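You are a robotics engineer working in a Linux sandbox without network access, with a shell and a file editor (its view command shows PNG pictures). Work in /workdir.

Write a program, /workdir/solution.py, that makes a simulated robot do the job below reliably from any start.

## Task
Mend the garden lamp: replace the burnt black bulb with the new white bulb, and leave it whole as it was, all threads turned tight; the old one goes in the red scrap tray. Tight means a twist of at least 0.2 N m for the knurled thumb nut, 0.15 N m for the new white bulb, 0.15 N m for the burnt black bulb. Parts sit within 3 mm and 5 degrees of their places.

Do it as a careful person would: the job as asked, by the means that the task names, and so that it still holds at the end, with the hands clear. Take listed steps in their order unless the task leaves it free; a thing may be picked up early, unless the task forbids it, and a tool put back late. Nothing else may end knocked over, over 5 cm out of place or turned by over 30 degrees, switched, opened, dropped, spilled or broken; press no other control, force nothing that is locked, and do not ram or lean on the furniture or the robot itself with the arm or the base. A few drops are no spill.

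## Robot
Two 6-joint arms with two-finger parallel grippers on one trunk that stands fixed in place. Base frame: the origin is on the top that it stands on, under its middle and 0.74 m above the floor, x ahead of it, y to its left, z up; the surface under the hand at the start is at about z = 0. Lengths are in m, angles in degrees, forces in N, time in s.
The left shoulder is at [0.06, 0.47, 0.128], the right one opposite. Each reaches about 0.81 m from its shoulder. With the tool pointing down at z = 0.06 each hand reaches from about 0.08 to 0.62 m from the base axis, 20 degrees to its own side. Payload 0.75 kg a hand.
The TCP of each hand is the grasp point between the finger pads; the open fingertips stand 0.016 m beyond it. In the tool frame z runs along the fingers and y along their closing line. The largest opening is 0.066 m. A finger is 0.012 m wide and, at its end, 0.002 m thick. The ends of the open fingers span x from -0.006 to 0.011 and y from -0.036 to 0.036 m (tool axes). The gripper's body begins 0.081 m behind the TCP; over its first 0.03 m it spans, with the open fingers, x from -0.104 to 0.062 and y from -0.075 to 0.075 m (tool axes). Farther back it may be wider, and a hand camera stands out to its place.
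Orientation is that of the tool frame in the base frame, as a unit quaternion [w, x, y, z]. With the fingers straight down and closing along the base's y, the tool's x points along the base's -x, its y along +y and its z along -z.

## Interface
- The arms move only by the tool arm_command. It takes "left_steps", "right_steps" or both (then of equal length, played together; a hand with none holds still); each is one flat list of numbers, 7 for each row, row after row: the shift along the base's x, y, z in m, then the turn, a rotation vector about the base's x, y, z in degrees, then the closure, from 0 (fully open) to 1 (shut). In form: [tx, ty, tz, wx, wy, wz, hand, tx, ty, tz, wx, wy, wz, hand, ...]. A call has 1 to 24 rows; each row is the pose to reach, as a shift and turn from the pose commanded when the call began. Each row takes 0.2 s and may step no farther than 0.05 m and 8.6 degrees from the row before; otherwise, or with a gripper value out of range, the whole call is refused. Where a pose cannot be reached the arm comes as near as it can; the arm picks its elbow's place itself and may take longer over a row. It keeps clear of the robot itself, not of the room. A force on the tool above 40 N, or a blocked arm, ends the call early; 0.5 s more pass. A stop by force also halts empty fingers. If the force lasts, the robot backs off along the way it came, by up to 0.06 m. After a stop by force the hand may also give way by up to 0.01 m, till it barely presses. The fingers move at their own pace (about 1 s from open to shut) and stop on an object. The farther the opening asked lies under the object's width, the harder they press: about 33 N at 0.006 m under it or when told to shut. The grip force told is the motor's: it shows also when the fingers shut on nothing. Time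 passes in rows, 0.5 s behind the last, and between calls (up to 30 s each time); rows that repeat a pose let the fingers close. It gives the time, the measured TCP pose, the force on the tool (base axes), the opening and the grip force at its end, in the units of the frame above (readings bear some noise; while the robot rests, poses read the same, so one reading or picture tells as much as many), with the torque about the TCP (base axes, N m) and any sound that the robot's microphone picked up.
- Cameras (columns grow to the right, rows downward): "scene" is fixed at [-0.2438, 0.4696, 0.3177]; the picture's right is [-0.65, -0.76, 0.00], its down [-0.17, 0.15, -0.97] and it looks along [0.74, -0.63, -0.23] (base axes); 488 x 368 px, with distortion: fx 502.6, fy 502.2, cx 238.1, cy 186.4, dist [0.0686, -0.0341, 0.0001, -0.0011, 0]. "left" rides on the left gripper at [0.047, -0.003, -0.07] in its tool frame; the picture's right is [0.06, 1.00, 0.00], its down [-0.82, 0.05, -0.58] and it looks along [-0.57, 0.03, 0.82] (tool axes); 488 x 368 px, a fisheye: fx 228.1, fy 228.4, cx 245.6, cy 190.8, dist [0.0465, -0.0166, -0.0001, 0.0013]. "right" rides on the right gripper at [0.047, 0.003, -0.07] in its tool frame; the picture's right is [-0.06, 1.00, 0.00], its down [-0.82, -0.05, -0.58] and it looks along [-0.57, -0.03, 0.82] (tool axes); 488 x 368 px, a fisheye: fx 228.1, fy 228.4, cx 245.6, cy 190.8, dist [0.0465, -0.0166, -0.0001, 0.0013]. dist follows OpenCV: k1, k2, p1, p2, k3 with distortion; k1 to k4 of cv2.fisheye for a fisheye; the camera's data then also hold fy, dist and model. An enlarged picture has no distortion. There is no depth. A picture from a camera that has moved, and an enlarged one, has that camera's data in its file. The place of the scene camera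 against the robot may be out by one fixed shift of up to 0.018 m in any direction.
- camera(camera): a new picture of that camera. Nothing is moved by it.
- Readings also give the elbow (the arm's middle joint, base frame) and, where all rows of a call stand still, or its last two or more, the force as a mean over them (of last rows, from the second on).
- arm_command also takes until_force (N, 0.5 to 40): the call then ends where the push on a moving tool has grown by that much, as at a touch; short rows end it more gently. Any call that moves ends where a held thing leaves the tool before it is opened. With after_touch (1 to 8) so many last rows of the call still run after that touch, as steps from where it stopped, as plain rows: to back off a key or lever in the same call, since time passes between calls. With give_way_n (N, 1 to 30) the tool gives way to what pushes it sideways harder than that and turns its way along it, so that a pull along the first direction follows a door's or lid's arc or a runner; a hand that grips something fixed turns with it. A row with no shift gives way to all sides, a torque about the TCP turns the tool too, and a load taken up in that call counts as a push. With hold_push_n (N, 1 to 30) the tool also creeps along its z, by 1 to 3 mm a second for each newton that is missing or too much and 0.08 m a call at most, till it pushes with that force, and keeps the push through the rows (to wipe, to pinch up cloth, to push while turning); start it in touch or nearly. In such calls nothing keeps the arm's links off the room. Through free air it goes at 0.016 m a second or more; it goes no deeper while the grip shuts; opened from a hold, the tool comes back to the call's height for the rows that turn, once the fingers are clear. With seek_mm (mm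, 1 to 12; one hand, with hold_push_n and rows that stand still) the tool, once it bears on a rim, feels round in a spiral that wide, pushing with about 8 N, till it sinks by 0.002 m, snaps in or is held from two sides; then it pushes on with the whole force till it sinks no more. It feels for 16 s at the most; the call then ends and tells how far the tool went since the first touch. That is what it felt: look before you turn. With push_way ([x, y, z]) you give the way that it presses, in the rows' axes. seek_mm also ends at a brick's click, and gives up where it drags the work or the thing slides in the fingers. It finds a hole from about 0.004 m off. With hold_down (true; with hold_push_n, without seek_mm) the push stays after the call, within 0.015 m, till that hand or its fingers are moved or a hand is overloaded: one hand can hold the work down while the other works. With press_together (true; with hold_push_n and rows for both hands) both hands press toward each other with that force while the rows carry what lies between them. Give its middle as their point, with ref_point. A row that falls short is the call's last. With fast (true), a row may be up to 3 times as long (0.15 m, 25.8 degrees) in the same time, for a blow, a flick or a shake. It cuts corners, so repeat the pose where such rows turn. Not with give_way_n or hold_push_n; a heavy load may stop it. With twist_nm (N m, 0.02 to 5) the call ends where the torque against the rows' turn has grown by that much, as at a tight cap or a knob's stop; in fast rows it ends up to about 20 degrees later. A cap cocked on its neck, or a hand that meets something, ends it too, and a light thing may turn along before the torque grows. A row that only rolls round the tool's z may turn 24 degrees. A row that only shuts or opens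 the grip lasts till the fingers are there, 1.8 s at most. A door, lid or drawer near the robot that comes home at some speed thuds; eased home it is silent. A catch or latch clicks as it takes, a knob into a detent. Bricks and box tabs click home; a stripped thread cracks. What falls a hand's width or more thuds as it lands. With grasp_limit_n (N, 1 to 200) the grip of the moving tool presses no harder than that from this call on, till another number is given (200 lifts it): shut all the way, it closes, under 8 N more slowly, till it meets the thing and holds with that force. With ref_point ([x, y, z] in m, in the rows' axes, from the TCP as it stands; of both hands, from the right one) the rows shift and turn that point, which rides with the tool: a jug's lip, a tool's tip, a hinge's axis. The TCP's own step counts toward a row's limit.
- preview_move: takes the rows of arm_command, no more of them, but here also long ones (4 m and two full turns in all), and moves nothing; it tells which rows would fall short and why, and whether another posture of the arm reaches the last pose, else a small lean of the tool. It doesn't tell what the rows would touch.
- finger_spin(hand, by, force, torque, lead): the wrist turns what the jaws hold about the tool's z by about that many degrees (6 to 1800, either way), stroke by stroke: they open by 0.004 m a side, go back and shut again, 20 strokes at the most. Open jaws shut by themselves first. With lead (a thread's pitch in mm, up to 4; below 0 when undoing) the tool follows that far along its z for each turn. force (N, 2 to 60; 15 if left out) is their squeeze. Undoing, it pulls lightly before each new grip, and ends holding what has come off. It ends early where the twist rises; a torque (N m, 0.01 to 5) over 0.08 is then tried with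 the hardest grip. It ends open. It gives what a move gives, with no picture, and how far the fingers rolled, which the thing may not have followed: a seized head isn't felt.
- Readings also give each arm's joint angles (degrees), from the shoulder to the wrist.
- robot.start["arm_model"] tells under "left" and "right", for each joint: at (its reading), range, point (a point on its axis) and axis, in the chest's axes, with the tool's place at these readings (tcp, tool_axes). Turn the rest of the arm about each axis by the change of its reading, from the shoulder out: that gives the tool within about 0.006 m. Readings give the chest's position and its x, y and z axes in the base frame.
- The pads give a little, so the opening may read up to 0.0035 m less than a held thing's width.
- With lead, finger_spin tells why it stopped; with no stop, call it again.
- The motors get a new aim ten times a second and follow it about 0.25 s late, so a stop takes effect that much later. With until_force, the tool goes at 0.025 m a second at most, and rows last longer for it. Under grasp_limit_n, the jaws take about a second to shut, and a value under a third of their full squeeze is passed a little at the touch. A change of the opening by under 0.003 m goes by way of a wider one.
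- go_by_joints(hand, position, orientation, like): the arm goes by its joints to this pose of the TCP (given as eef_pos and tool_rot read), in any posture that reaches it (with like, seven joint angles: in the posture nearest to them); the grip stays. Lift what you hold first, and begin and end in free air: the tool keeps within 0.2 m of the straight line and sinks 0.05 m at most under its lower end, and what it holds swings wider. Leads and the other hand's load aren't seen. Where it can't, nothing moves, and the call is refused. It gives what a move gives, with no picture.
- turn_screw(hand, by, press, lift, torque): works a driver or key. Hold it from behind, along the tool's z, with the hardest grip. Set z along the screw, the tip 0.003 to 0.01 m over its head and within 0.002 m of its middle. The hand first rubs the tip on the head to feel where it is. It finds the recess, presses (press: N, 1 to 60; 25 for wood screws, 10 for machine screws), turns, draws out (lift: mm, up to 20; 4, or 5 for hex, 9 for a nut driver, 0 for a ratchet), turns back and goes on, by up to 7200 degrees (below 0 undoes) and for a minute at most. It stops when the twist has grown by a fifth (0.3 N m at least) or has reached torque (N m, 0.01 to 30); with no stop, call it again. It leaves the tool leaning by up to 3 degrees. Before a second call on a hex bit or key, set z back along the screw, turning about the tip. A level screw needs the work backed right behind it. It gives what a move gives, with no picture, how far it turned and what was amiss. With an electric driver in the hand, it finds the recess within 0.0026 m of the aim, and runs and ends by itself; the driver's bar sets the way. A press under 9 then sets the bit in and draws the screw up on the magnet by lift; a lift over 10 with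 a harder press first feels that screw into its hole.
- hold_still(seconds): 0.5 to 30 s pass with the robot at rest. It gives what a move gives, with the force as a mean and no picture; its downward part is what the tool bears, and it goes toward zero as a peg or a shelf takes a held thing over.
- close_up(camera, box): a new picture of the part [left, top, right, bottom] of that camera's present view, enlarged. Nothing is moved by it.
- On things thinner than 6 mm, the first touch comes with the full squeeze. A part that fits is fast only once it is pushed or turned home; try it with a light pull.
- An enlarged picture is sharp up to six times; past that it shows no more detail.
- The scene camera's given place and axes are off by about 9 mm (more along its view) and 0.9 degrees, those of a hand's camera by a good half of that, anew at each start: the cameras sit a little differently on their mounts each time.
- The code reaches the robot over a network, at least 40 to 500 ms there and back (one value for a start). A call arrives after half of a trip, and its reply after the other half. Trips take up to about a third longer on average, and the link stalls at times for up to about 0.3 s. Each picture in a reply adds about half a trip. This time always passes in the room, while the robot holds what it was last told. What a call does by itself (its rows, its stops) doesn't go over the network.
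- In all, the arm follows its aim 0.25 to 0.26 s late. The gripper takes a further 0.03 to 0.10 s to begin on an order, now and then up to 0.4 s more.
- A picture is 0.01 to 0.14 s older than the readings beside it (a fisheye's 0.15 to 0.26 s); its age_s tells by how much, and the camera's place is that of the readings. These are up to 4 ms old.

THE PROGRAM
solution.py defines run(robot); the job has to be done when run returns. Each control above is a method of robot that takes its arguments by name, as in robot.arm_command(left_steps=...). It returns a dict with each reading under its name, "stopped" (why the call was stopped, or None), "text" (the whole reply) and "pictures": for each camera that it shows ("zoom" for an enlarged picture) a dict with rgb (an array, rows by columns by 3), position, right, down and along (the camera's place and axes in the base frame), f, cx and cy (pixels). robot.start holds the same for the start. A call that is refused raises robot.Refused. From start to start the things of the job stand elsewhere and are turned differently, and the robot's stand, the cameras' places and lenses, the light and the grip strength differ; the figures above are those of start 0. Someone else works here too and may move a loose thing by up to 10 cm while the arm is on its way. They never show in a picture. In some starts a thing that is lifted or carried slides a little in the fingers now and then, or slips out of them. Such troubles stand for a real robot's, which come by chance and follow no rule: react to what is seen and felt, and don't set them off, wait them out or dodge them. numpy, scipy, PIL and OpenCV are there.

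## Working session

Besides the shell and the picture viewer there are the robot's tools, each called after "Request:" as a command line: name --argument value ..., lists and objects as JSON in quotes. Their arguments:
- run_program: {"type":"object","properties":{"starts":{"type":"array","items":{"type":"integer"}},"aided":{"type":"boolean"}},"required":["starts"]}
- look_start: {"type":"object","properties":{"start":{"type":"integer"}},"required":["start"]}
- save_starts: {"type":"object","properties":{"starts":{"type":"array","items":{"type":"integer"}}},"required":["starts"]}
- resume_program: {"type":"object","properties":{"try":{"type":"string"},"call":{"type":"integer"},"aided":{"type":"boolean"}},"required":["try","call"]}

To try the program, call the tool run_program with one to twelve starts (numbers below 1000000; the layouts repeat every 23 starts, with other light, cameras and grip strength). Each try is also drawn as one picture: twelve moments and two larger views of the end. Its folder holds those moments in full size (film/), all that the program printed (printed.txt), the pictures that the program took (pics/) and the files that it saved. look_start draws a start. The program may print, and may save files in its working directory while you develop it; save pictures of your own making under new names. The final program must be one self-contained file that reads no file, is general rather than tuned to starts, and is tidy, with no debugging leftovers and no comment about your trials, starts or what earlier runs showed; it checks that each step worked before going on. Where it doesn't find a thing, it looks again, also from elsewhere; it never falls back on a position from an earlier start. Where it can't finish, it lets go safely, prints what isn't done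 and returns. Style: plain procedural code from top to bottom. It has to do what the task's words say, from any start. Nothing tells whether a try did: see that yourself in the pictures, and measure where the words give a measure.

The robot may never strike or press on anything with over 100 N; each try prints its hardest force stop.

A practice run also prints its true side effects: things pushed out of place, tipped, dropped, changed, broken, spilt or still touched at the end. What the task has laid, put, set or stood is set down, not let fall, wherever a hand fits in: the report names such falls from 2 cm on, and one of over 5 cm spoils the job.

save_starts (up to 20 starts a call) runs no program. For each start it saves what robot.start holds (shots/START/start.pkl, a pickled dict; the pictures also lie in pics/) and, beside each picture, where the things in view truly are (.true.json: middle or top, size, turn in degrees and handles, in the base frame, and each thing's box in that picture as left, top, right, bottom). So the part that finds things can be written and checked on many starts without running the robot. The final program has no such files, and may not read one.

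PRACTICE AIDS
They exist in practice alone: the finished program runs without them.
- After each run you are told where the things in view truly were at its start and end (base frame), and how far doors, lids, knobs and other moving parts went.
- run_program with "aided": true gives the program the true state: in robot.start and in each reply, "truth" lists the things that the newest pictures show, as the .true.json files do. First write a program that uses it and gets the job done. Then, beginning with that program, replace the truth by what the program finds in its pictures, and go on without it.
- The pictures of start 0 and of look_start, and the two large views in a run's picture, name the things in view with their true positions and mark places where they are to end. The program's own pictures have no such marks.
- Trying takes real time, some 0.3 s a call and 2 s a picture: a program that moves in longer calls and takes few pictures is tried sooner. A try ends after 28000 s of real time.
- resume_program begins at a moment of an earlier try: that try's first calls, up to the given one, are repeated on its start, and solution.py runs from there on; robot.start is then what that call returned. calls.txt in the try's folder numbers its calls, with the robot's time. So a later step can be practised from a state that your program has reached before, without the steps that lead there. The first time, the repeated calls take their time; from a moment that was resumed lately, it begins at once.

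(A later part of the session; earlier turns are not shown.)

```bash
cd /workdir; wc -l src/*.py; diff -rq src src_042; diff src src_042 | head -400
```

```text
   87 src/a_geom.py
   61 src/b_mesh.py
  126 src/c_parts.py
  162 src/d_fit.py
   99 src/e_kin.py
  212 src/f_move.py
  170 src/g_look.py
  115 src/h_way.py
  167 src/i_find.py
  416 src/j_hand.py
  247 src/k_job.py
 1862 total
Files src/c_parts.py and src_042/c_parts.py differ
Files src/i_find.py and src_042/i_find.py differ
Files src/j_hand.py and src_042/j_hand.py differ
Files src/k_job.py and src_042/k_job.py differ
diff src/c_parts.py src_042/c_parts.py
43,51d42
< def upturned_nut_shape():
<     return joined(lathe([(12.65, 0.5), (12.65, 8.6)], MAT, 24), lathe([(12.9, 8.7), (12.9, 8.9)], BRASS, 24),
<                   lathe([(3.15, 15), (3.15, 15.1)], BLACK, 12))
< 
< 
< def fallen_nut_shape():
<     return moved(pose((0.0105, 0, 0.01265), rot((0, -np.pi / 2, 0))), lathe([(7.2, 0), (7.2, 6.1), (12.65, 6.1), (12.65, 15)], BRASS, 24))
< 
< 
110,121d100
< 
< # So does a nut that lies on its head, or on its rim with its x toward the collar.
< TIPPED = dict({key: NUT[key] for key in ('colour', 'size', 'slack', 'width', 'opening', 'force')}, pad=(0.0045, 0, 0.0125))
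< UPTURNED = dict(TIPPED, shape=upturned_nut_shape(), middle=0.009, period=0, grip=0.0075, discs=[(0, 0.013, 0.015)])
< ON_RIM = dict(TIPPED, shape=fallen_nut_shape(), middle=0.015, period=360, grip=0.0127, discs=[(0, 0.014, 0.026)])
< PARTS.update({'upturned nut a': UPTURNED, 'upturned nut b': UPTURNED, 'fallen nut a': ON_RIM, 'fallen nut b': ON_RIM})
< 
< 
< def lies_of(name):
<     """The names that a part goes by in the several ways that it may lie, the upright one first."""
<     upright_name = name.replace('fallen ', '').replace('upturned ', '')
<     return [lie + upright_name for lie in ('', 'upturned ', 'fallen ') if lie + upright_name in PARTS]
diff src/i_find.py src_042/i_find.py
26c26
<     others = around(job, arm, lamp_parts(job) if lamp else lies_of(name))
---
>     others = around(job, arm, lamp_parts(job) if lamp else [name, name.replace('fallen ', '')])
86,90c86,90
<         for lie in sorted(lies_of(name), key=lambda lie: lie != name):
<             if search(job, arm, pic, lie) and (name != 'body' or see_lamp(job, arm, pic, 10)):
<                 if lie != name:
<                     job['parts'].pop(name, None)
<                 return
---
>         if search(job, arm, pic, name) and (name != 'body' or see_lamp(job, arm, pic, 10)):
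>             return
>         if 'fallen ' + name in PARTS and search(job, arm, pic, 'fallen ' + name):
>             job['parts'].pop(name, None)
>             return
94,115d93
< def see_lie(job, arm, pic, name):
<     """Looks from near by which way up a nut lies on the table, and notes it if that is another than was thought."""
<     camera, others, T = eye(arm), around(job, arm, [name]), place_of(job, name)
<     ray = apply(T, (0, 0, PARTS[name]['middle'])) - camera[:3, 3]
< 
<     def fitted(lie, yaws):
<         part = PARTS[lie]
<         spot = (camera[:3, 3] + ray * (part['middle'] - camera[2, 3]) / ray[2]) * (1, 1, 0)
<         starts = [inv(camera) @ pose(spot, rot_z(heading(T[:3, 0]) + yaw)) for yaw in yaws]
<         sigma = [0.3, 0.3, 10 if part['period'] else 0.01, 3, 3, 1.5]
<         return best_fit((fit(pic, part['shape'], S, others, sigma, (4, 2, 1.2, 0.8)) for S in starts), 'even')
< 
<     thought = fitted(name, [0])['even']
<     if thought < 0.8:
<         fits = {lie: fitted(lie, range(0, PARTS[lie]['period'] or 1, 20)) for lie in lies_of(name)}
<         lie = max(fits, key=lambda lie: fits[lie]['even'])
<         job['say']('lie', name, thought, {lie: round(f['even'], 2) for lie, f in fits.items()})
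<         if fits[lie]['even'] > max(0.65, thought + 0.1):
<             del job['parts'][name]
<             job['parts'][lie] = 'table', standing(camera @ fits[lie]['T'])
< 
< 
123,124d100
<     elif 'nut' in name and holder == 'table' and norm(eye(arm)[:3, 3] - place_of(job, name)[:3, 3]) < 0.14:
<         see_lie(job, arm, pic, name)
diff src/j_hand.py src_042/j_hand.py
45,46c45
<     blind = name != lies_of(name)[0] and not job['mat'][cell_of(points[points[:, 2] < 0.035])].all()
<     cramped = max(0, 45 - q[4], q[4] - 110, abs(q[5]) - 155) / 5 * (lean_of(T) > 30)
---
>     blind = 'fallen' in name and not job['mat'][cell_of(points[points[:, 2] < 0.035])].all()
48c47
<             + 8 * (spare < 0.005) + 8 * blind + cramped + max(0, lean_of(T) - 40) / 2)
---
>             + 8 * (spare < 0.005) + 8 * blind + max(0, lean_of(T) - 40) / 2)
106c105
<     """Tool poses that would lay a fallen part where it can be gripped aslant, along its x; each with a cost."""
---
>     """Tool poses that would lay a fallen bulb where it can be gripped aslant from the globe's end; each with a cost."""
111,117d109
< def tipped_poses(job, arm, name, held):
<     """Tool poses that would tip a nut, gripped aslant, nearly a quarter turn on to the table; each with a cost."""
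<     if lean_of(inv(held)) < 40 or PARTS[name]['period'] and held[0, 0] > 0:
<         return [(np.inf, None)]
<     return handy_poses(job, arm, name, pose(PARTS[name]['pad']) @ inv(pose((0, 0, 0.012), upright(0, -35))))
< 
< 
126c118
<                 askew = (0, -20, 20, -40, 40) if goals is handy_poses and 'bulb' in name else [0]
---
>                 askew = (0, -20, 20, -40, 40) if goals is handy_poses else [0]
218,220c210,211
<             starts = [reachable(arm, aim(over + 0.015) @ pose((0, 0, -share * back))) for share in (1, 0.6, 0.3)]
<             starts = [(max(0, 0.012 - room_at(job, arm, T)), T) for T in starts if T is not None]
<             travel(job, arm, cheapest(starts, 'the hand cannot get over the %s' % name)[1])
---
>             starts = [leaned(arm, aim(over + 0.015) @ pose((0, 0, -share * back))) for share in (1, 0.6, 0.3)]
>             travel(job, arm, max(starts, key=lambda T: min(0.012, room_at(job, arm, T))))
323,329d313
< def pick_aslant(job, name, goals, most):
<     """Picks up a part that lies the wrong way, laying it handier first if every grip would cost more than most."""
<     if holder_of(job, name) != 'table' or min(option[0] for option in carrying_grips(job, name, goals)) > most:
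<         set_down(job, pick(job, name, handy_poses), name, handy_poses)
<     return pick(job, name, goals)
< 
< 
331c315,317
<     """Picks a fallen bulb up so that it can be turned upright."""
---
>     """Picks a fallen bulb up so that it can be turned upright, laying it handier first if the hand cannot get at it."""
>     fallen = 'fallen ' + name
> 
335,346c321,324
<     hand = pick_aslant(job, 'fallen ' + name, seats, 13)['hand']
<     job['parts'][name] = hand, job['parts'].pop('fallen ' + name)[1] @ LYING
< 
< 
< def stand_up(job, name):
<     """Tips a nut from its head on to its rim, and from its rim on to its collar."""
<     for lie, then in [('upturned ' + name, 'fallen ' + name), ('fallen ' + name, name)]:
<         if lie in job['parts']:
<             arm = pick_aslant(job, lie, tipped_poses, 40)
<             set_down(job, arm, lie, tipped_poses)
<             del job['parts'][lie]
<             job['parts'][then] = 'table', pose(apply(tool(arm), TIPPED['pad']) * (1, 1, 0), rot_z(yaw_of(tool(arm))))
---
>     if holder_of(job, fallen) != 'table' or min(option[0] for option in carrying_grips(job, fallen, seats)) > 13:
>         set_down(job, pick(job, fallen, handy_poses), fallen, handy_poses)
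>     hand = pick(job, fallen, seats)['hand']
>     job['parts'][name] = hand, job['parts'].pop(fallen)[1] @ LYING
diff src/k_job.py src_042/k_job.py
146c146
<     if holder_of(job, name) not in ('table', None):
---
>     if holder_of(job, name) != 'table':
181c181
<         (take_up if 'bulb' in name else stand_up)(job, name)
---
>         take_up(job, name)
```

```bash
cd /workdir; cat src/i_find.py
```

```text
# ---------------------------------------------------------------- finding things

TOUR = [('right', 0.22, -0.30), ('right', 0.36, -0.22), ('right', 0.20, -0.08), ('right', 0.38, -0.05),
        ('left', 0.20, 0.05), ('left', 0.38, 0.03), ('left', 0.42, 0.18), ('left', 0.22, 0.22)]


def likely_spots(arm, pic, name, others):
    """Places on the table where the picture shows the part's colour with mat round it, the likeliest first."""
    part, masks, camera = PARTS[name], colours(pic), eye(arm)
    blur = 0.3 * part['size'] * pic['f'] / (camera[2, 3] - part['middle'])
    score = (cv2.GaussianBlur(masks[part['colour']].astype(np.float32), (0, 0), blur)
             * cv2.GaussianBlur(masks[MAT].astype(np.float32), (0, 0), 2.2 * blur))
    v, u = np.nonzero((score == ndimage.maximum_filter(score, int(2 * blur) + 1)) & (score > 0.06))
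    rays = sight(pic, np.column_stack([u, v])[np.argsort(-score[v, u])]).reshape(-1, 3)
    rays = rays[first_hit(joined(*others), rays)[0] > 1] @ camera[:3, :3].T
    spots = [camera[:3, 3] + ray * (part['middle'] - camera[2, 3]) / ray[2] for ray in rays if ray[2] < -0.45]
    return [(x, y, 0) for x, y, _ in spots if 0.03 < x < 0.63 and abs(y) < 0.58][:4]


def search(job, arm, pic, name):
    """Looks for a thing anywhere on the table in this picture and notes its place. Tells whether it is there."""
    part, lamp = PARTS[name], name == 'body'
    shape = lamp_shape(job) if lamp else part['shape']
    others = around(job, arm, lamp_parts(job) if lamp else lies_of(name))
    yaw = heading(place_of(job, name)[:3, 0]) if name in job['parts'] else 0.0
    yaws = yaw - part['period'] / 2 + np.arange(0, part['period'] or 1, 15)
    sigma = [5, 5, 10, 25, 25, 20] if lamp else [1, 1, 10 if part['period'] else 0.01, 10, 10, 8]
    for spot in likely_spots(arm, pic, name, others):
        reach = 6 + 0.3 * part['size'] * pic['f'] / eye(arm)[2, 3]
        tries = sorted((slide(pic, shape, inv(eye(arm)) @ pose(spot, rot_z(a)), others, reach) for a in yaws), key=lambda t: -t[0])
        found = best_fit(fit(pic, shape, T, others, sigma, (6, 4, 3, 1.5, 0.8, 0.8)) for _, T in tries[:2])
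        T = eye(arm) @ found['T']
        job['note']('search ' + name, arm, pic, shape, found, others)
        whole = len(outline(pic, shape, found['T'], [])['P'])
        if found['share'] > 0.68 and found['count'] > max(25, 0.6 * whole) and abs(T[2, 3]) < (0.04 if lamp else 0.015):
            if lamp:
                job['lamp'] = pose((*T[:2, 3], 0), standing(T)[:3, :3])
                loosen_lamp(job, T, 25, 8)
            else:
                job['parts'][name] = 'table', standing(T)
            return True
    return False


def view_from(job, arm, spot, height, turn=0.0, back=0.0):
    """A picture from over this spot, or from as near to it as the arm gets; None if it gets nowhere near."""
    azimuth = bearing(arm, spot)
    for short in np.arange(back, back + 0.2, 0.03):
        T = reachable(arm, pose(np.r_[spot[:2], height] - short * rot_z(azimuth)[:, 0], upright(azimuth + turn)), 25)
        if T is not None and room_at(job, arm, T) > 0.02:
            use(job, arm)
            travel(job, arm, T)
            return snap(job, arm)
    return None


def on_seat(job, arm, pic, name):
    """Looks whether a loose part lies in its place on the lamp, and notes it if so."""
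    if 'rest' not in PARTS[name] or not see_lamp(job, arm, pic):
        return False
    before, job['parts'][name] = job['parts'][name], ('lamp', on_lamp(name, 'rest'))
    if see_part(job, arm, pic, name, 0.7) and norm(job['parts'][name][1][:2, 3] - on_lamp(name, 'rest')[:2, 3]) < 0.005:
        return True
    job['parts'][name] = before
    return False


def find(job, name):
    """Searches for a thing, first round its last known place: standing on the table, on its seat, or fallen over."""
    busy = [arm for arm in job['arms'].values() if held_by(job, arm)]
    views = [(job['arms'][hand], np.array([x, y, 0]), 0.24, turn) for turn in (0, 50) for hand, x, y in TOUR]
    near_lamp = name in job['parts'] and norm(place_of(job, name)[:2, 3] - job['lamp'][:2, 3]) < 0.1
    if name in job['parts']:
        last = place_of(job, name)[:3, 3]
        arm = min(busy or job['arms'].values(), key=lambda a: norm(tool(a)[:3, 3] - last))
        views.sort(key=lambda v: norm(v[1] - last) + 0.1 * (v[0] is not arm) + 0.3 * bool(v[3]))
        views = [(arm, last, 0.2, turn) for turn in (0, 80, -80)] + views
    for arm, spot, height, turn in views:
        pic = view_from(job, arm, spot, height, turn) if not busy or arm is busy[0] else None
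        if pic is None:
            continue
        if near_lamp and on_seat(job, arm, pic, name):
            return
        for lie in sorted(lies_of(name), key=lambda lie: lie != name):
            if search(job, arm, pic, lie) and (name != 'body' or see_lamp(job, arm, pic, 10)):
                if lie != name:
                    job['parts'].pop(name, None)
                return
    raise Trouble('the %s is not to be found' % name)


def see_lie(job, arm, pic, name):
    """Looks from near by which way up a nut lies on the table, and notes it if that is another than was thought."""
    camera, others, T = eye(arm), around(job, arm, [name]), place_of(job, name)
    ray = apply(T, (0, 0, PARTS[name]['middle'])) - camera[:3, 3]

    def fitted(lie, yaws):
        part = PARTS[lie]
        spot = (camera[:3, 3] + ray * (part['middle'] - camera[2, 3]) / ray[2]) * (1, 1, 0)
        starts = [inv(camera) @ pose(spot, rot_z(heading(T[:3, 0]) + yaw)) for yaw in yaws]
        sigma = [0.3, 0.3, 10 if part['period'] else 0.01, 3, 3, 1.5]
        return best_fit((fit(pic, part['shape'], S, others, sigma, (4, 2, 1.2, 0.8)) for S in starts), 'even')

    thought = fitted(name, [0])['even']
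    if thought < 0.8:
        fits = {lie: fitted(lie, range(0, PARTS[lie]['period'] or 1, 20)) for lie in lies_of(name)}
        lie = max(fits, key=lambda lie: fits[lie]['even'])
        job['say']('lie', name, thought, {lie: round(f['even'], 2) for lie, f in fits.items()})
        if fits[lie]['even'] > max(0.65, thought + 0.1):
            del job['parts'][name]
            job['parts'][lie] = 'table', standing(camera @ fits[lie]['T'])


def locate(job, arm, name):
    """Looks at a part and searches for it if it is not there. It is a trouble if it has fallen over, or off the lamp."""
    holder, pic = holder_of(job, name), snap(job, arm)
    if holder == 'lamp' and not see_lamp(job, arm, pic):
        find(job, 'body')
    elif name not in job['seated'] and not see_part(job, arm, pic, name):
        find(job, name)
    elif 'nut' in name and holder == 'table' and norm(eye(arm)[:3, 3] - place_of(job, name)[:3, 3]) < 0.14:
        see_lie(job, arm, pic, name)
    if holder_of(job, name) != holder:
        raise Trouble('the %s has fallen' % name)


def calibrate(job, arm):
    """Looks at the lamp from several sides, which tells how far the arm's joints are off their readings."""
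    good = 0
    for turn, back, height in [(0, 0.05, 0.21), (70, 0.02, HIGH), (-70, 0.02, HIGH), (0, 0.13, HIGH), (35, 0, 0.2), (-35, 0.08, 0.2)]:
        pic = view_from(job, arm, job['lamp'][:3, 3], height, turn, back)
        if pic is not None and (see_lamp(job, arm, pic, 10 if good else 44) or search(job, arm, pic, 'body') and see_lamp(job, arm, pic, 10)):
            good += 1
            if good > 2:
                chart(job, arm, pic)
            if good == 4:
                return
    if good < 2:
        raise Trouble('the %s hand gets no good view of the lamp' % arm['hand'])


def survey(job):
    """Finds the lamp, the tray and the new bulb, calibrates both arms and charts the table."""
    arms = job['arms']
    pictures = {hand: snap(job, arm) for hand, arm in arms.items()}
    sure = {hand: see_fingers(job, arm, pictures[hand]) for hand, arm in arms.items()}
    seen = any(search(job, arm, pictures[hand], 'body') for hand, arm in arms.items())
    for hand, arm in arms.items():
        jump(job, arm, joints_for(arm, raised(standby(arm), 0.02)))
        if not sure[hand]:
            see_fingers(job, arm, snap(job, arm))
    if not seen:
        find(job, 'body')
    for hand in ('left', 'right'):
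        calibrate(job, arms[hand])
        for spot in [np.array([x, y, 0]) for side, x, y in TOUR if side == hand]:
            pic = view_from(job, arms[hand], spot, 0.24)
            if pic is not None:
                for name in ('tray', 'new bulb'):
                    if name not in job['parts']:
                        search(job, arms[hand], pic, name)
                chart(job, arms[hand], pic)
    for name in ('tray', 'new bulb'):
        if name not in job['parts']:
            find(job, name)
```

```bash
cd /workdir; cat src/j_hand.py
```

```text
# ---------------------------------------------------------------- choosing grips

LEANS = (0, 9, 18, 27, 36, 45)
STIFFNESS = 5200     # newtons of squeeze for each metre that the fingers are asked to be narrower than they can


def yaw_of(T):
    return heading(T[:3, 1]) - 90


def lean_of(T):
    return np.degrees(np.arccos(min(1, -T[2, 2])))


def grip_pose(name, T, yaw, lean):
    """The tool's pose that grips a part whose pose is T."""
    R = upright(yaw, lean)
    return pose(apply(T, (0, 0, PARTS[name]['grip'])) - R @ PARTS[name]['pad'], R)


def placing(held, foot, yaw):
    """The tool's pose, at this yaw, that stands a held part upright with its foot at this point."""
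    return pose(foot, rot_z(yaw - yaw_of(inv(held)))) @ inv(held)


def lift_of(name):
    """How far a part has to rise from its seat to be clear of the lamp."""
    return PARTS[name].get('clear', PARTS[name]['entry'] + 0.002) + 0.006 - PARTS[name]['rest']


def pose_cost(job, arm, T, name, lift, at_lamp):
    """How awkward it is to work on a part with the tool at T and to rise from there; inf if it cannot be done."""
    spare = stretch(arm, raised(T, lift))
    q = joints_for(arm, T) if spare > -0.003 and stretch(arm, T) > 0.005 else None
    if q is None:
        return np.inf
    discs = discs_of(job, [name, 'tray'] + (lamp_parts(job) if at_lamp else []))
    points = apply(T, hand_points(PARTS[name]['opening']))
    room = clearance(job, points, discs)
    floor = min(0, place_of(job, name)[2, 3]) if holder_of(job, name) == 'table' else 0
    if room < 0.002 or points[:, 2].min() < floor:
        return np.inf
    blind = name != lies_of(name)[0] and not job['mat'][cell_of(points[points[:, 2] < 0.035])].all()
    cramped = max(0, 45 - q[4], q[4] - 110, abs(q[5]) - 155) / 5 * (lean_of(T) > 30)
    return ((abs(q[5]) / 170)**2 + 3 * max(0, 1 - room / 0.025) + 5 * max(0, 1 - spare / 0.035) + 2 * max(0, 1 - q[4] / 40)
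            + 8 * (spare < 0.005) + 8 * blind + cramped + max(0, lean_of(T) - 40) / 2)


def facing_lamp(job, name):
    """Yaws at which the fingers fit beside the guard at a nut, each with its departure from the best."""
    yaw = heading(-PARTS[name]['x'] * job['lamp'][:3, 0])
    return [(yaw + off, off) for off in (0, -8, 8, -16, 16)]


def all_round(arm, p):
    return [(bearing(arm, p) + off, 0) for off in range(-150, 151, 30)]


def seat_poses(job, arm, name, held):
    """Tool poses that would put a held part loose on its seat, each with a cost."""
    seat = job['lamp'] @ on_lamp(name, 'rest')
    if 'pitch' not in PARTS[name]:
        poses = [(seat @ pose(R=rot_z(a)) @ inv(held), 30 * bool(a)) for a in (0, 180)]
    else:
        yaws = facing_lamp(job, name) if 'x' in PARTS[name] else all_round(arm, seat[:3, 3])
        poses = [(placing(held, seat[:3, 3], yaw), abs(off) / 10) for yaw, off in yaws]
    return [(cost + pose_cost(job, arm, T, name, lift_of(name), True), T) for T, cost in poses]


def tray_poses(job, arm, name, held):
    """Tool poses that would lay a held bulb in the tray, with its tip on the floor unless it is held lying; each with a cost."""
    centre, upright_bulb, poses = place_of(job, 'tray')[:3, 3], 'pitch' in PARTS[name], []
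    for yaw, _ in all_round(arm, centre):
        out = rot_z(yaw)
        T = placing(held, centre + 0.02 * upright_bulb * out[:, 0] + (0, 0, 0.004), yaw)
        foot = apply(T, held[:3, 3])
        T = pose(foot, spin(out[:, 1], -upright_bulb * max(0, 40 - lean_of(T)))) @ pose(-foot) @ T
        poses.append((pose_cost(job, arm, T, name, 0.04, False), T))
    return poses


def table_poses(job, arm, name, held):
    """Tool poses that would stand a held part on bare mat, clear of all else and near the lamp; each with a cost."""
    part, discs = PARTS[name], discs_of(job, [])
    radius, top = max(abs(x) + r for x, r, _ in part['discs']), max(top for _, _, top in part['discs'])
    bare = ndimage.distance_transform_edt(np.pad(job['free'], 1))[1:-1, 1:-1] * CELL - radius
    apart = (np.linalg.norm(CELLS[:, :, None, :2] - discs[:, :2], axis=-1) - discs[:, 2]).min(-1) - radius
    reach = np.linalg.norm(CELLS - arm['point'][1] * (1, 1, 0), axis=-1)
    cost = (np.linalg.norm(CELLS[..., :2] - place_of(job, name)[:2, 3], axis=-1) / 0.1 + 3 * np.maximum(0, 1 - bare / 0.03)
            + 5 * np.maximum(0, 1 - apart / (0.06 if top > 0.05 else 0.045)) + np.maximum(0, abs(reach - 0.37) - 0.1) / 0.03)
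    cost[(bare < 0.005) | (apart < 0.012) | (CELLS[..., 0] < 0.1)] = np.inf
    poses = []
    for _ in range(6):
        best = np.unravel_index(np.argmin(cost), cost.shape)
        for yaw, _ in all_round(arm, CELLS[best]):
            T = placing(held, CELLS[best], yaw)
            turn = abs(wrap(yaw - yaw_of(tool(arm)))) / 360
            poses.append((cost[best] + turn + pose_cost(job, arm, T, name, 0.05, False), T))
        cost[np.linalg.norm(CELLS - CELLS[best], axis=-1) < 0.04] = np.inf
    return poses


def handy_poses(job, arm, name, held):
    """Tool poses that would lay a fallen part where it can be gripped aslant, along its x; each with a cost."""
    return [(cost + pose_cost(job, arm, grip_pose(name, T @ held, heading((T @ held)[:3, 0]), 45), name, 0.05, False), T)
            for cost, T in table_poses(job, arm, name, held)]


def tipped_poses(job, arm, name, held):
    """Tool poses that would tip a nut, gripped aslant, nearly a quarter turn on to the table; each with a cost."""
    if lean_of(inv(held)) < 40 or PARTS[name]['period'] and held[0, 0] > 0:
        return [(np.inf, None)]
    return handy_poses(job, arm, name, pose(PARTS[name]['pad']) @ inv(pose((0, 0, 0.012), upright(0, -35))))


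def carrying_grips(job, name, goals):
    """Costs, arms, yaws and leans with which to pick a part up so that it can be put down at one of the goals."""
    T, at_lamp, options = standing(place_of(job, name)), holder_of(job, name) == 'lamp', []
    for lean in LEANS:
        for arm in job['arms'].values():
            if name == 'guard':
                yaws = [(heading(T[:3, 0]) + a, 15 * (a % 180 == 0)) for a in (0, 90, 180, 270)]
            elif PARTS[name]['period']:
                askew = (0, -20, 20, -40, 40) if goals is handy_poses and 'bulb' in name else [0]
                yaws = [(heading(T[:3, 0]) + a + off, off) for a in (0, 180) for off in askew]
            else:
                yaws = facing_lamp(job, name) if at_lamp and 'x' in PARTS[name] else all_round(arm, T[:3, 3])
            onward = None
            for yaw, off in yaws:
                G = grip_pose(name, T, yaw, lean)
                cost = pose_cost(job, arm, G, name, lift_of(name) if at_lamp else 0.01, at_lamp)
                if cost < np.inf and (onward is None or 'pitch' not in PARTS[name]):
                    onward = min(c for c, _ in goals(job, arm, name, inv(G) @ T))
                away = min(1, norm(tool(arm)[:3, 3] - G[:3, 3]) / 0.3)
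                options.append((cost + (onward or 0) + abs(off) / 10 + lean / 6 + away, arm, yaw, lean))
        if min(option[0] for option in options) < (lean + 9) / 6:
            break
    return options


def turning_grip(job, name):
    """The arm and yaw with which to turn a threaded part; notes between which angles its wrist may roll."""
    T, options = standing(place_of(job, name)), []
    nut, gap = 'x' in PARTS[name], PARTS[name]['opening']
    for arm in job['arms'].values():
        for yaw, off in facing_lamp(job, name) if nut else all_round(arm, T[:3, 3]):
            G = grip_pose(name, job['lamp'] @ on_lamp(name, 'rest'), yaw, 0)
            cost = pose_cost(job, arm, G, name, 0.004, True)
            if cost < np.inf:
                middle, (least, most) = joints_for(arm, G)[5] + off, arm['range'][5] + (3, -3)
                half = 23.5 if nut else 47
                low = max(least, middle - half - 6, min(middle - half, most - 2 * half))
                high = min(most, middle + half + 6, low + 2 * half)
                discs = discs_of(job, lamp_parts(job))
                room = min(clearance(job, apply(G @ pose(R=rot_z(a)), hand_points(gap)), discs) for a in np.linspace(-half, half, 5))
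                away = min(1, norm(tool(arm)[:3, 3] - G[:3, 3]) / 0.3)
                cost += 3 * (2 * half / (high - low) - 1) + abs(off) / 10 + away + 9 * max(0, 1 - room / 0.015)
                options.append((cost, arm, yaw, (low, high)))
    _, arm, yaw, arm['window'] = cheapest(options, 'no arm can turn the %s' % name)
    return arm, yaw, 0


# ---------------------------------------------------------------- handling parts

def grip(job, arm, name, force):
    """Shuts the fingers on a part with about this force. Gives the closure."""
    gap = PARTS[name]['width'] - force / STIFFNESS
    for _ in range(3):
        set_gap(job, arm, gap)
        if force > 25 or abs(arm['squeeze'] - force) < 0.25 * force:
            break
        gap += (arm['squeeze'] - force) / STIFFNESS
    return arm['closure']


def off_centre(job, arm, name):
    """Where the part's gripping point lies from its place between the pads, in the tool's frame."""
    return apply(inv(tool(arm)) @ place_of(job, name), (0, 0, PARTS[name]['grip'])) - PARTS[name]['pad']


def centred(job, arm, name, slack=1.0):
    return (np.abs(off_centre(job, arm, name)) < np.multiply(slack, PARTS[name]['slack'])).all()


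def rise(job, arm, height, pace=0.012):
    """Goes straight up from whatever posture the arm is in, leaning the tool where the reach ends."""
    here, path = tool(arm), [arm['q'] + arm['offset']]
    for h in np.linspace(0, height, int(height / pace) + 2)[1:]:
        with suppress(Trouble):
            q = solve(arm, leaned(arm, raised(here, h)), path[-1])
            path.append(path[-1] if q is None else q)
    follow(job, arm, [q - arm['offset'] for q in path[1:]])


def reach_for(job, name, choose):
    """Brings an open hand round a part, looking on the way and starting anew if it has moved. Gives the arm."""
    part = PARTS[name]
    over = max(top for _, _, top in part['discs']) - part['grip'] + 0.016 - part['pad'][2] + 0.008
    for attempt in range(6):
        arm, yaw, lean = choose()
        planned = place_of(job, name)

        def aim(height=0.0):
            return raised(grip_pose(name, standing(place_of(job, name)), yaw, lean), height)

        def still_there():
            before = tool(arm)
            locate(job, arm, name)
            shift = twist(planned, place_of(job, name))
            return norm(shift[:3]) < 0.015 and abs(shift[5]) < 0.1 and norm(twist(before, tool(arm))[:3]) < 0.005

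        use(job, arm)
        away = twist(tool(arm), aim())
        if norm(away[:2]) > 0.006 or abs(away[2]) > over + 0.02 or norm(away[3:5]) > 0.1:
            back = max(0, HIGH - aim(over + 0.015)[2, 3]) / np.cos(np.radians(lean))
            starts = [reachable(arm, aim(over + 0.015) @ pose((0, 0, -share * back))) for share in (1, 0.6, 0.3)]
            starts = [(max(0, 0.012 - room_at(job, arm, T)), T) for T in starts if T is not None]
            travel(job, arm, cheapest(starts, 'the hand cannot get over the %s' % name)[1])
            set_gap(job, arm, part['opening'])
            if not still_there():
                continue
            move(job, arm, leaned(arm, aim(over + 0.012)), 0.022)
            lower(job, arm, leaned(arm, aim(over)), part['pad'], 0.006, 0.0015)
        else:
            set_gap(job, arm, part['opening'])
            play_rows(job, arm, roll_rows(arm, [(joints_for(arm, aim())[5], arm['closure'])]))
        for trial in range(3):
            if not still_there():
                break
            tilt = norm(twist(tool(arm), aim())[3:5])
            if centred(job, arm, name, 1 + 0.3 * trial) and tilt < 0.03 + 0.01 * trial:
                return arm
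            if tool(arm)[2, 3] < aim(0.005)[2, 3] or tilt > 0.03:
                move(job, arm, leaned(arm, aim(0.015)), 0.006)
            lower(job, arm, aim(), part['pad'], 0.005, 0.0012)
    raise Trouble('the hand could not be brought round the %s' % name)


def has_dropped(job, arm, name):
    """Whether squeeze and gap show that a part has left the hand; if so, it is searched for."""
    if arm['squeeze'] > 2 and arm['gap'] > PARTS[name]['width'] - 0.012:
        return False
    T = place_of(job, name)
    job['parts'][name] = 'table', pose((*T[:2, 3], 0), standing(T)[:3, :3])
    set_gap(job, arm, PARTS[name]['opening'])
    rise(job, arm, max(0.01, HIGH - tool(arm)[2, 3]))
    find(job, name)
    return True


def holding(job, arm, name, pic):
    """Checks that a part is still in the hand, and sees how it lies there."""
    if has_dropped(job, arm, name):
        raise Trouble('the %s has left the hand' % name)
    see_part(job, arm, pic, name)


def held_fast(job, arm, pic, before, height):
    """Whether the lamp has held the hand back, or come along with it, on a lift by this height from the pose before."""
    shape, others = lamp_shape(job), around(job, arm, job['seated'])
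    stayed, followed = inv(eye(arm)) @ job['lamp'], inv(before @ arm['mount']) @ job['lamp']
    found = best_fit(fit(pic, shape, T, others, [3, 3, 3, 4, 4, 4], (3, 1.5, 0.8)) for T in (stayed, followed))
    job['note']('follows', arm, pic, shape, found, others)
    near = apply(inv(job['lamp']), before[:3, 3]) * (1, 1, 0) + (0, 0, 0.03)
    risen, lifted = apply(eye(arm) @ found['T'], near)[2] - apply(job['lamp'], near)[2], tool(arm)[2, 3] - before[2, 3]
    job['say']('risen', risen, lifted)
    return lifted < 0.4 * height or risen > max(0.0025, 0.4 * lifted)


def pick(job, name, goals):
    """Grips a loose part and lifts it clear. Gives the arm, or None if a light pull shows that it is still fast."""
    if holder_of(job, name) in job['arms']:
        return job['arms'][holder_of(job, name)]
    arm = reach_for(job, name, lambda: cheapest(carrying_grips(job, name, goals), 'no arm can carry the %s' % name)[1:])
    part, at_lamp, arm['knocked'] = PARTS[name], holder_of(job, name) == 'lamp', False
    threaded = at_lamp and 'pitch' in part
    grip(job, arm, name, part['force'])
    before = tool(arm)
    job['parts'][name] = arm['hand'], inv(before) @ place_of(job, name)
    job['seated'] = [n for n in job['seated'] if n != name]
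    for height in [0.007] * threaded + [lift_of(name) if at_lamp else 0.012]:
        for _ in range(2):
            if tool(arm)[2, 3] < before[2, 3] + 0.5 * height:
                move(job, arm, leaned(arm, raised(before, height)), 0.003 if threaded else 0.006)
        pic = snap(job, arm)
        if threaded and held_fast(job, arm, pic, before, height):
            lower(job, arm, before, part['pad'], steer=False)
            let_go(job, arm, name, 'lamp')
            return None
    holding(job, arm, name, pic)
    chart(job, arm, pic)
    return arm


def let_go(job, arm, name, holder):
    T = place_of(job, name)
    job['parts'][name] = holder, inv(job['lamp']) @ T if holder == 'lamp' else standing(T)
    set_gap(job, arm, PARTS[name]['opening'])


def set_down(job, arm, name, goals):
    """Carries a held part to the best of the goals, lowers it till it bears and lets go."""
    if goals is tray_poses:
        pic = view_from(job, arm, place_of(job, 'tray')[:3, 3], 0.18)
        if pic is None or not see_part(job, arm, pic, 'tray'):
            find(job, 'tray')
    _, T = cheapest(goals(job, arm, name, job['parts'][name][1]), 'there is no room for the %s' % name)
    foot = apply(T, job['parts'][name][1][:3, 3])
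    travel(job, arm, leaned(arm, raised(T, 0.04)))
    holding(job, arm, name, snap(job, arm))
    point = job['parts'][name][1][:3, 3]
    T = pose(foot - apply(T, point)) @ T
    move(job, arm, raised(T, 0.018), 0.012)
    for _ in range(2):
        if lower(job, arm, raised(T, -0.006), point, 0.003, steer=False) or apply(tool(arm), point)[2] < foot[2] + 0.005:
            break
    job['say']('set_down', name, apply(tool(arm), point)[2] - foot[2])
    let_go(job, arm, name, 'table')


def pick_aslant(job, name, goals, most):
    """Picks up a part that lies the wrong way, laying it handier first if every grip would cost more than most."""
    if holder_of(job, name) != 'table' or min(option[0] for option in carrying_grips(job, name, goals)) > most:
        set_down(job, pick(job, name, handy_poses), name, handy_poses)
    return pick(job, name, goals)


def take_up(job, name):
    """Picks a fallen bulb up so that it can be turned upright."""
    def seats(job, arm, _, held):
        return seat_poses(job, arm, name, held @ LYING)

    hand = pick_aslant(job, 'fallen ' + name, seats, 13)['hand']
    job['parts'][name] = hand, job['parts'].pop('fallen ' + name)[1] @ LYING


def stand_up(job, name):
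    """Tips a nut from its head on to its rim, and from its rim on to its collar."""
    for lie, then in [('upturned ' + name, 'fallen ' + name), ('fallen ' + name, name)]:
        if lie in job['parts']:
            arm = pick_aslant(job, lie, tipped_poses, 40)
            set_down(job, arm, lie, tipped_poses)
            del job['parts'][lie]
            job['parts'][then] = 'table', pose(apply(tool(arm), TIPPED['pad']) * (1, 1, 0), rot_z(yaw_of(tool(arm))))


def roll(job, arm, plan, **options):
    return play_rows(job, arm, roll_rows(arm, plan), **options)


def keep_on(job, arm, name):
    steady(job, arm, grip_pose(name, standing(place_of(job, name)), yaw_of(tool(arm)), 0))
    job['say']('keep', name, off_centre(job, arm, name) * 1000, np.degrees(tool(arm)[:2, 2]), arm['sag'][[1, 2, 4]], arm['gap'])


def turned(job, name, degrees):
    """Notes how far a part has gone along its thread with this turn of the fingers."""
    part, T = PARTS[name], job['parts'][name][1]
    job['parts'][name] = 'lamp', at_height(T, np.clip(T[2, 3] - degrees / 360 * part['pitch'], part['seat'], part['rest']))


def loose_on(name):
    """The closure at which the fingers just turn freely round a part."""
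    return closure_for(PARTS[name]['width'] + 0.007)


def strokes(job, arm, name, degrees, force):
    """Turns a part by about so many degrees, clockwise if positive, in quick strokes."""
    (start, end), loose = arm['window'] if degrees > 0 else arm['window'][::-1], loose_on(name)
    keep_on(job, arm, name)
    roll(job, arm, [(start, arm['closure'])])
    shut = grip(job, arm, name, force)
    count, most = int(abs(degrees / (end - start))) + 1, 24 // (2 * int(abs(end - start) / 23.8) + 4)
    stroke = [(start + degrees / count, shut)] * 2 + [(start, loose)] * 2
    for first in range(0, count, most):
        if not roll(job, arm, stroke * min(most, count - first)):
            break
        turned(job, name, 0.9 * degrees / count * min(most, count - first))
        keep_on(job, arm, name)
    roll(job, arm, [(arm['command'][5], loose), ((start + end) / 2, loose)])


def wring(job, arm, name, degrees, force, limit, extra=0):
    """Turns a part by feel, by so many degrees or until a twist of limit has stopped the wrist twice running.

    After such stops come the extra strokes, on which the fingers slip. Gives 'done', 'stopped' or 'strayed'."""
    part, (start, end), loose = PARTS[name], arm['window'] if degrees > 0 else arm['window'][::-1], loose_on(name)
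    sweep = np.clip(end - start, -part['sweep'], part['sweep'])
    keep_on(job, arm, name)
    roll(job, arm, [(start, loose)])
    shut, left, stops = grip(job, arm, name, force), np.ceil(degrees / sweep), 0

    def stroke(most, **options):
        here = arm['command'][5]
        on = [(here + a, shut) for a in np.r_[np.linspace(0, sweep, int(abs(sweep) / part['pace']) + 2), sweep]]
        count = int(min(most, 1 + (24 - len(on)) // (len(on) + 2 + abs(sweep) // 23.8)))
        if roll(job, arm, on + ([(here + sweep, loose), (here, loose)] + on) * (count - 1), **options):
            turned(job, name, 0.75 * count * sweep)
        stopped = 'torque' in arm['stop']
        roll(job, arm, [(arm['command'][5], loose), (start, loose)])
        keep_on(job, arm, name)
        return count, stopped

    def on_part():
        return (np.abs(off_centre(job, arm, name) - (0, 0, 0.001)) < np.multiply((2.2, 2.2, 1.8), part['slack'])).all()

    while left > 0 and stops < 2 and on_part():
        count, stopped = stroke(1 if stops else left, twist_nm=limit)
        left, stops = left - (0.5 if stopped else count), stops + 1 if stopped else 0
        job['say']('tighten' if degrees > 0 else 'undo', name, stops)
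    for _ in range(extra * (stops == 2)):
        stroke(1)
    roll(job, arm, [(arm['command'][5], loose), ((start + end) / 2, loose)])
    return 'strayed' if not on_part() else 'stopped' if stops == 2 else 'done'
```

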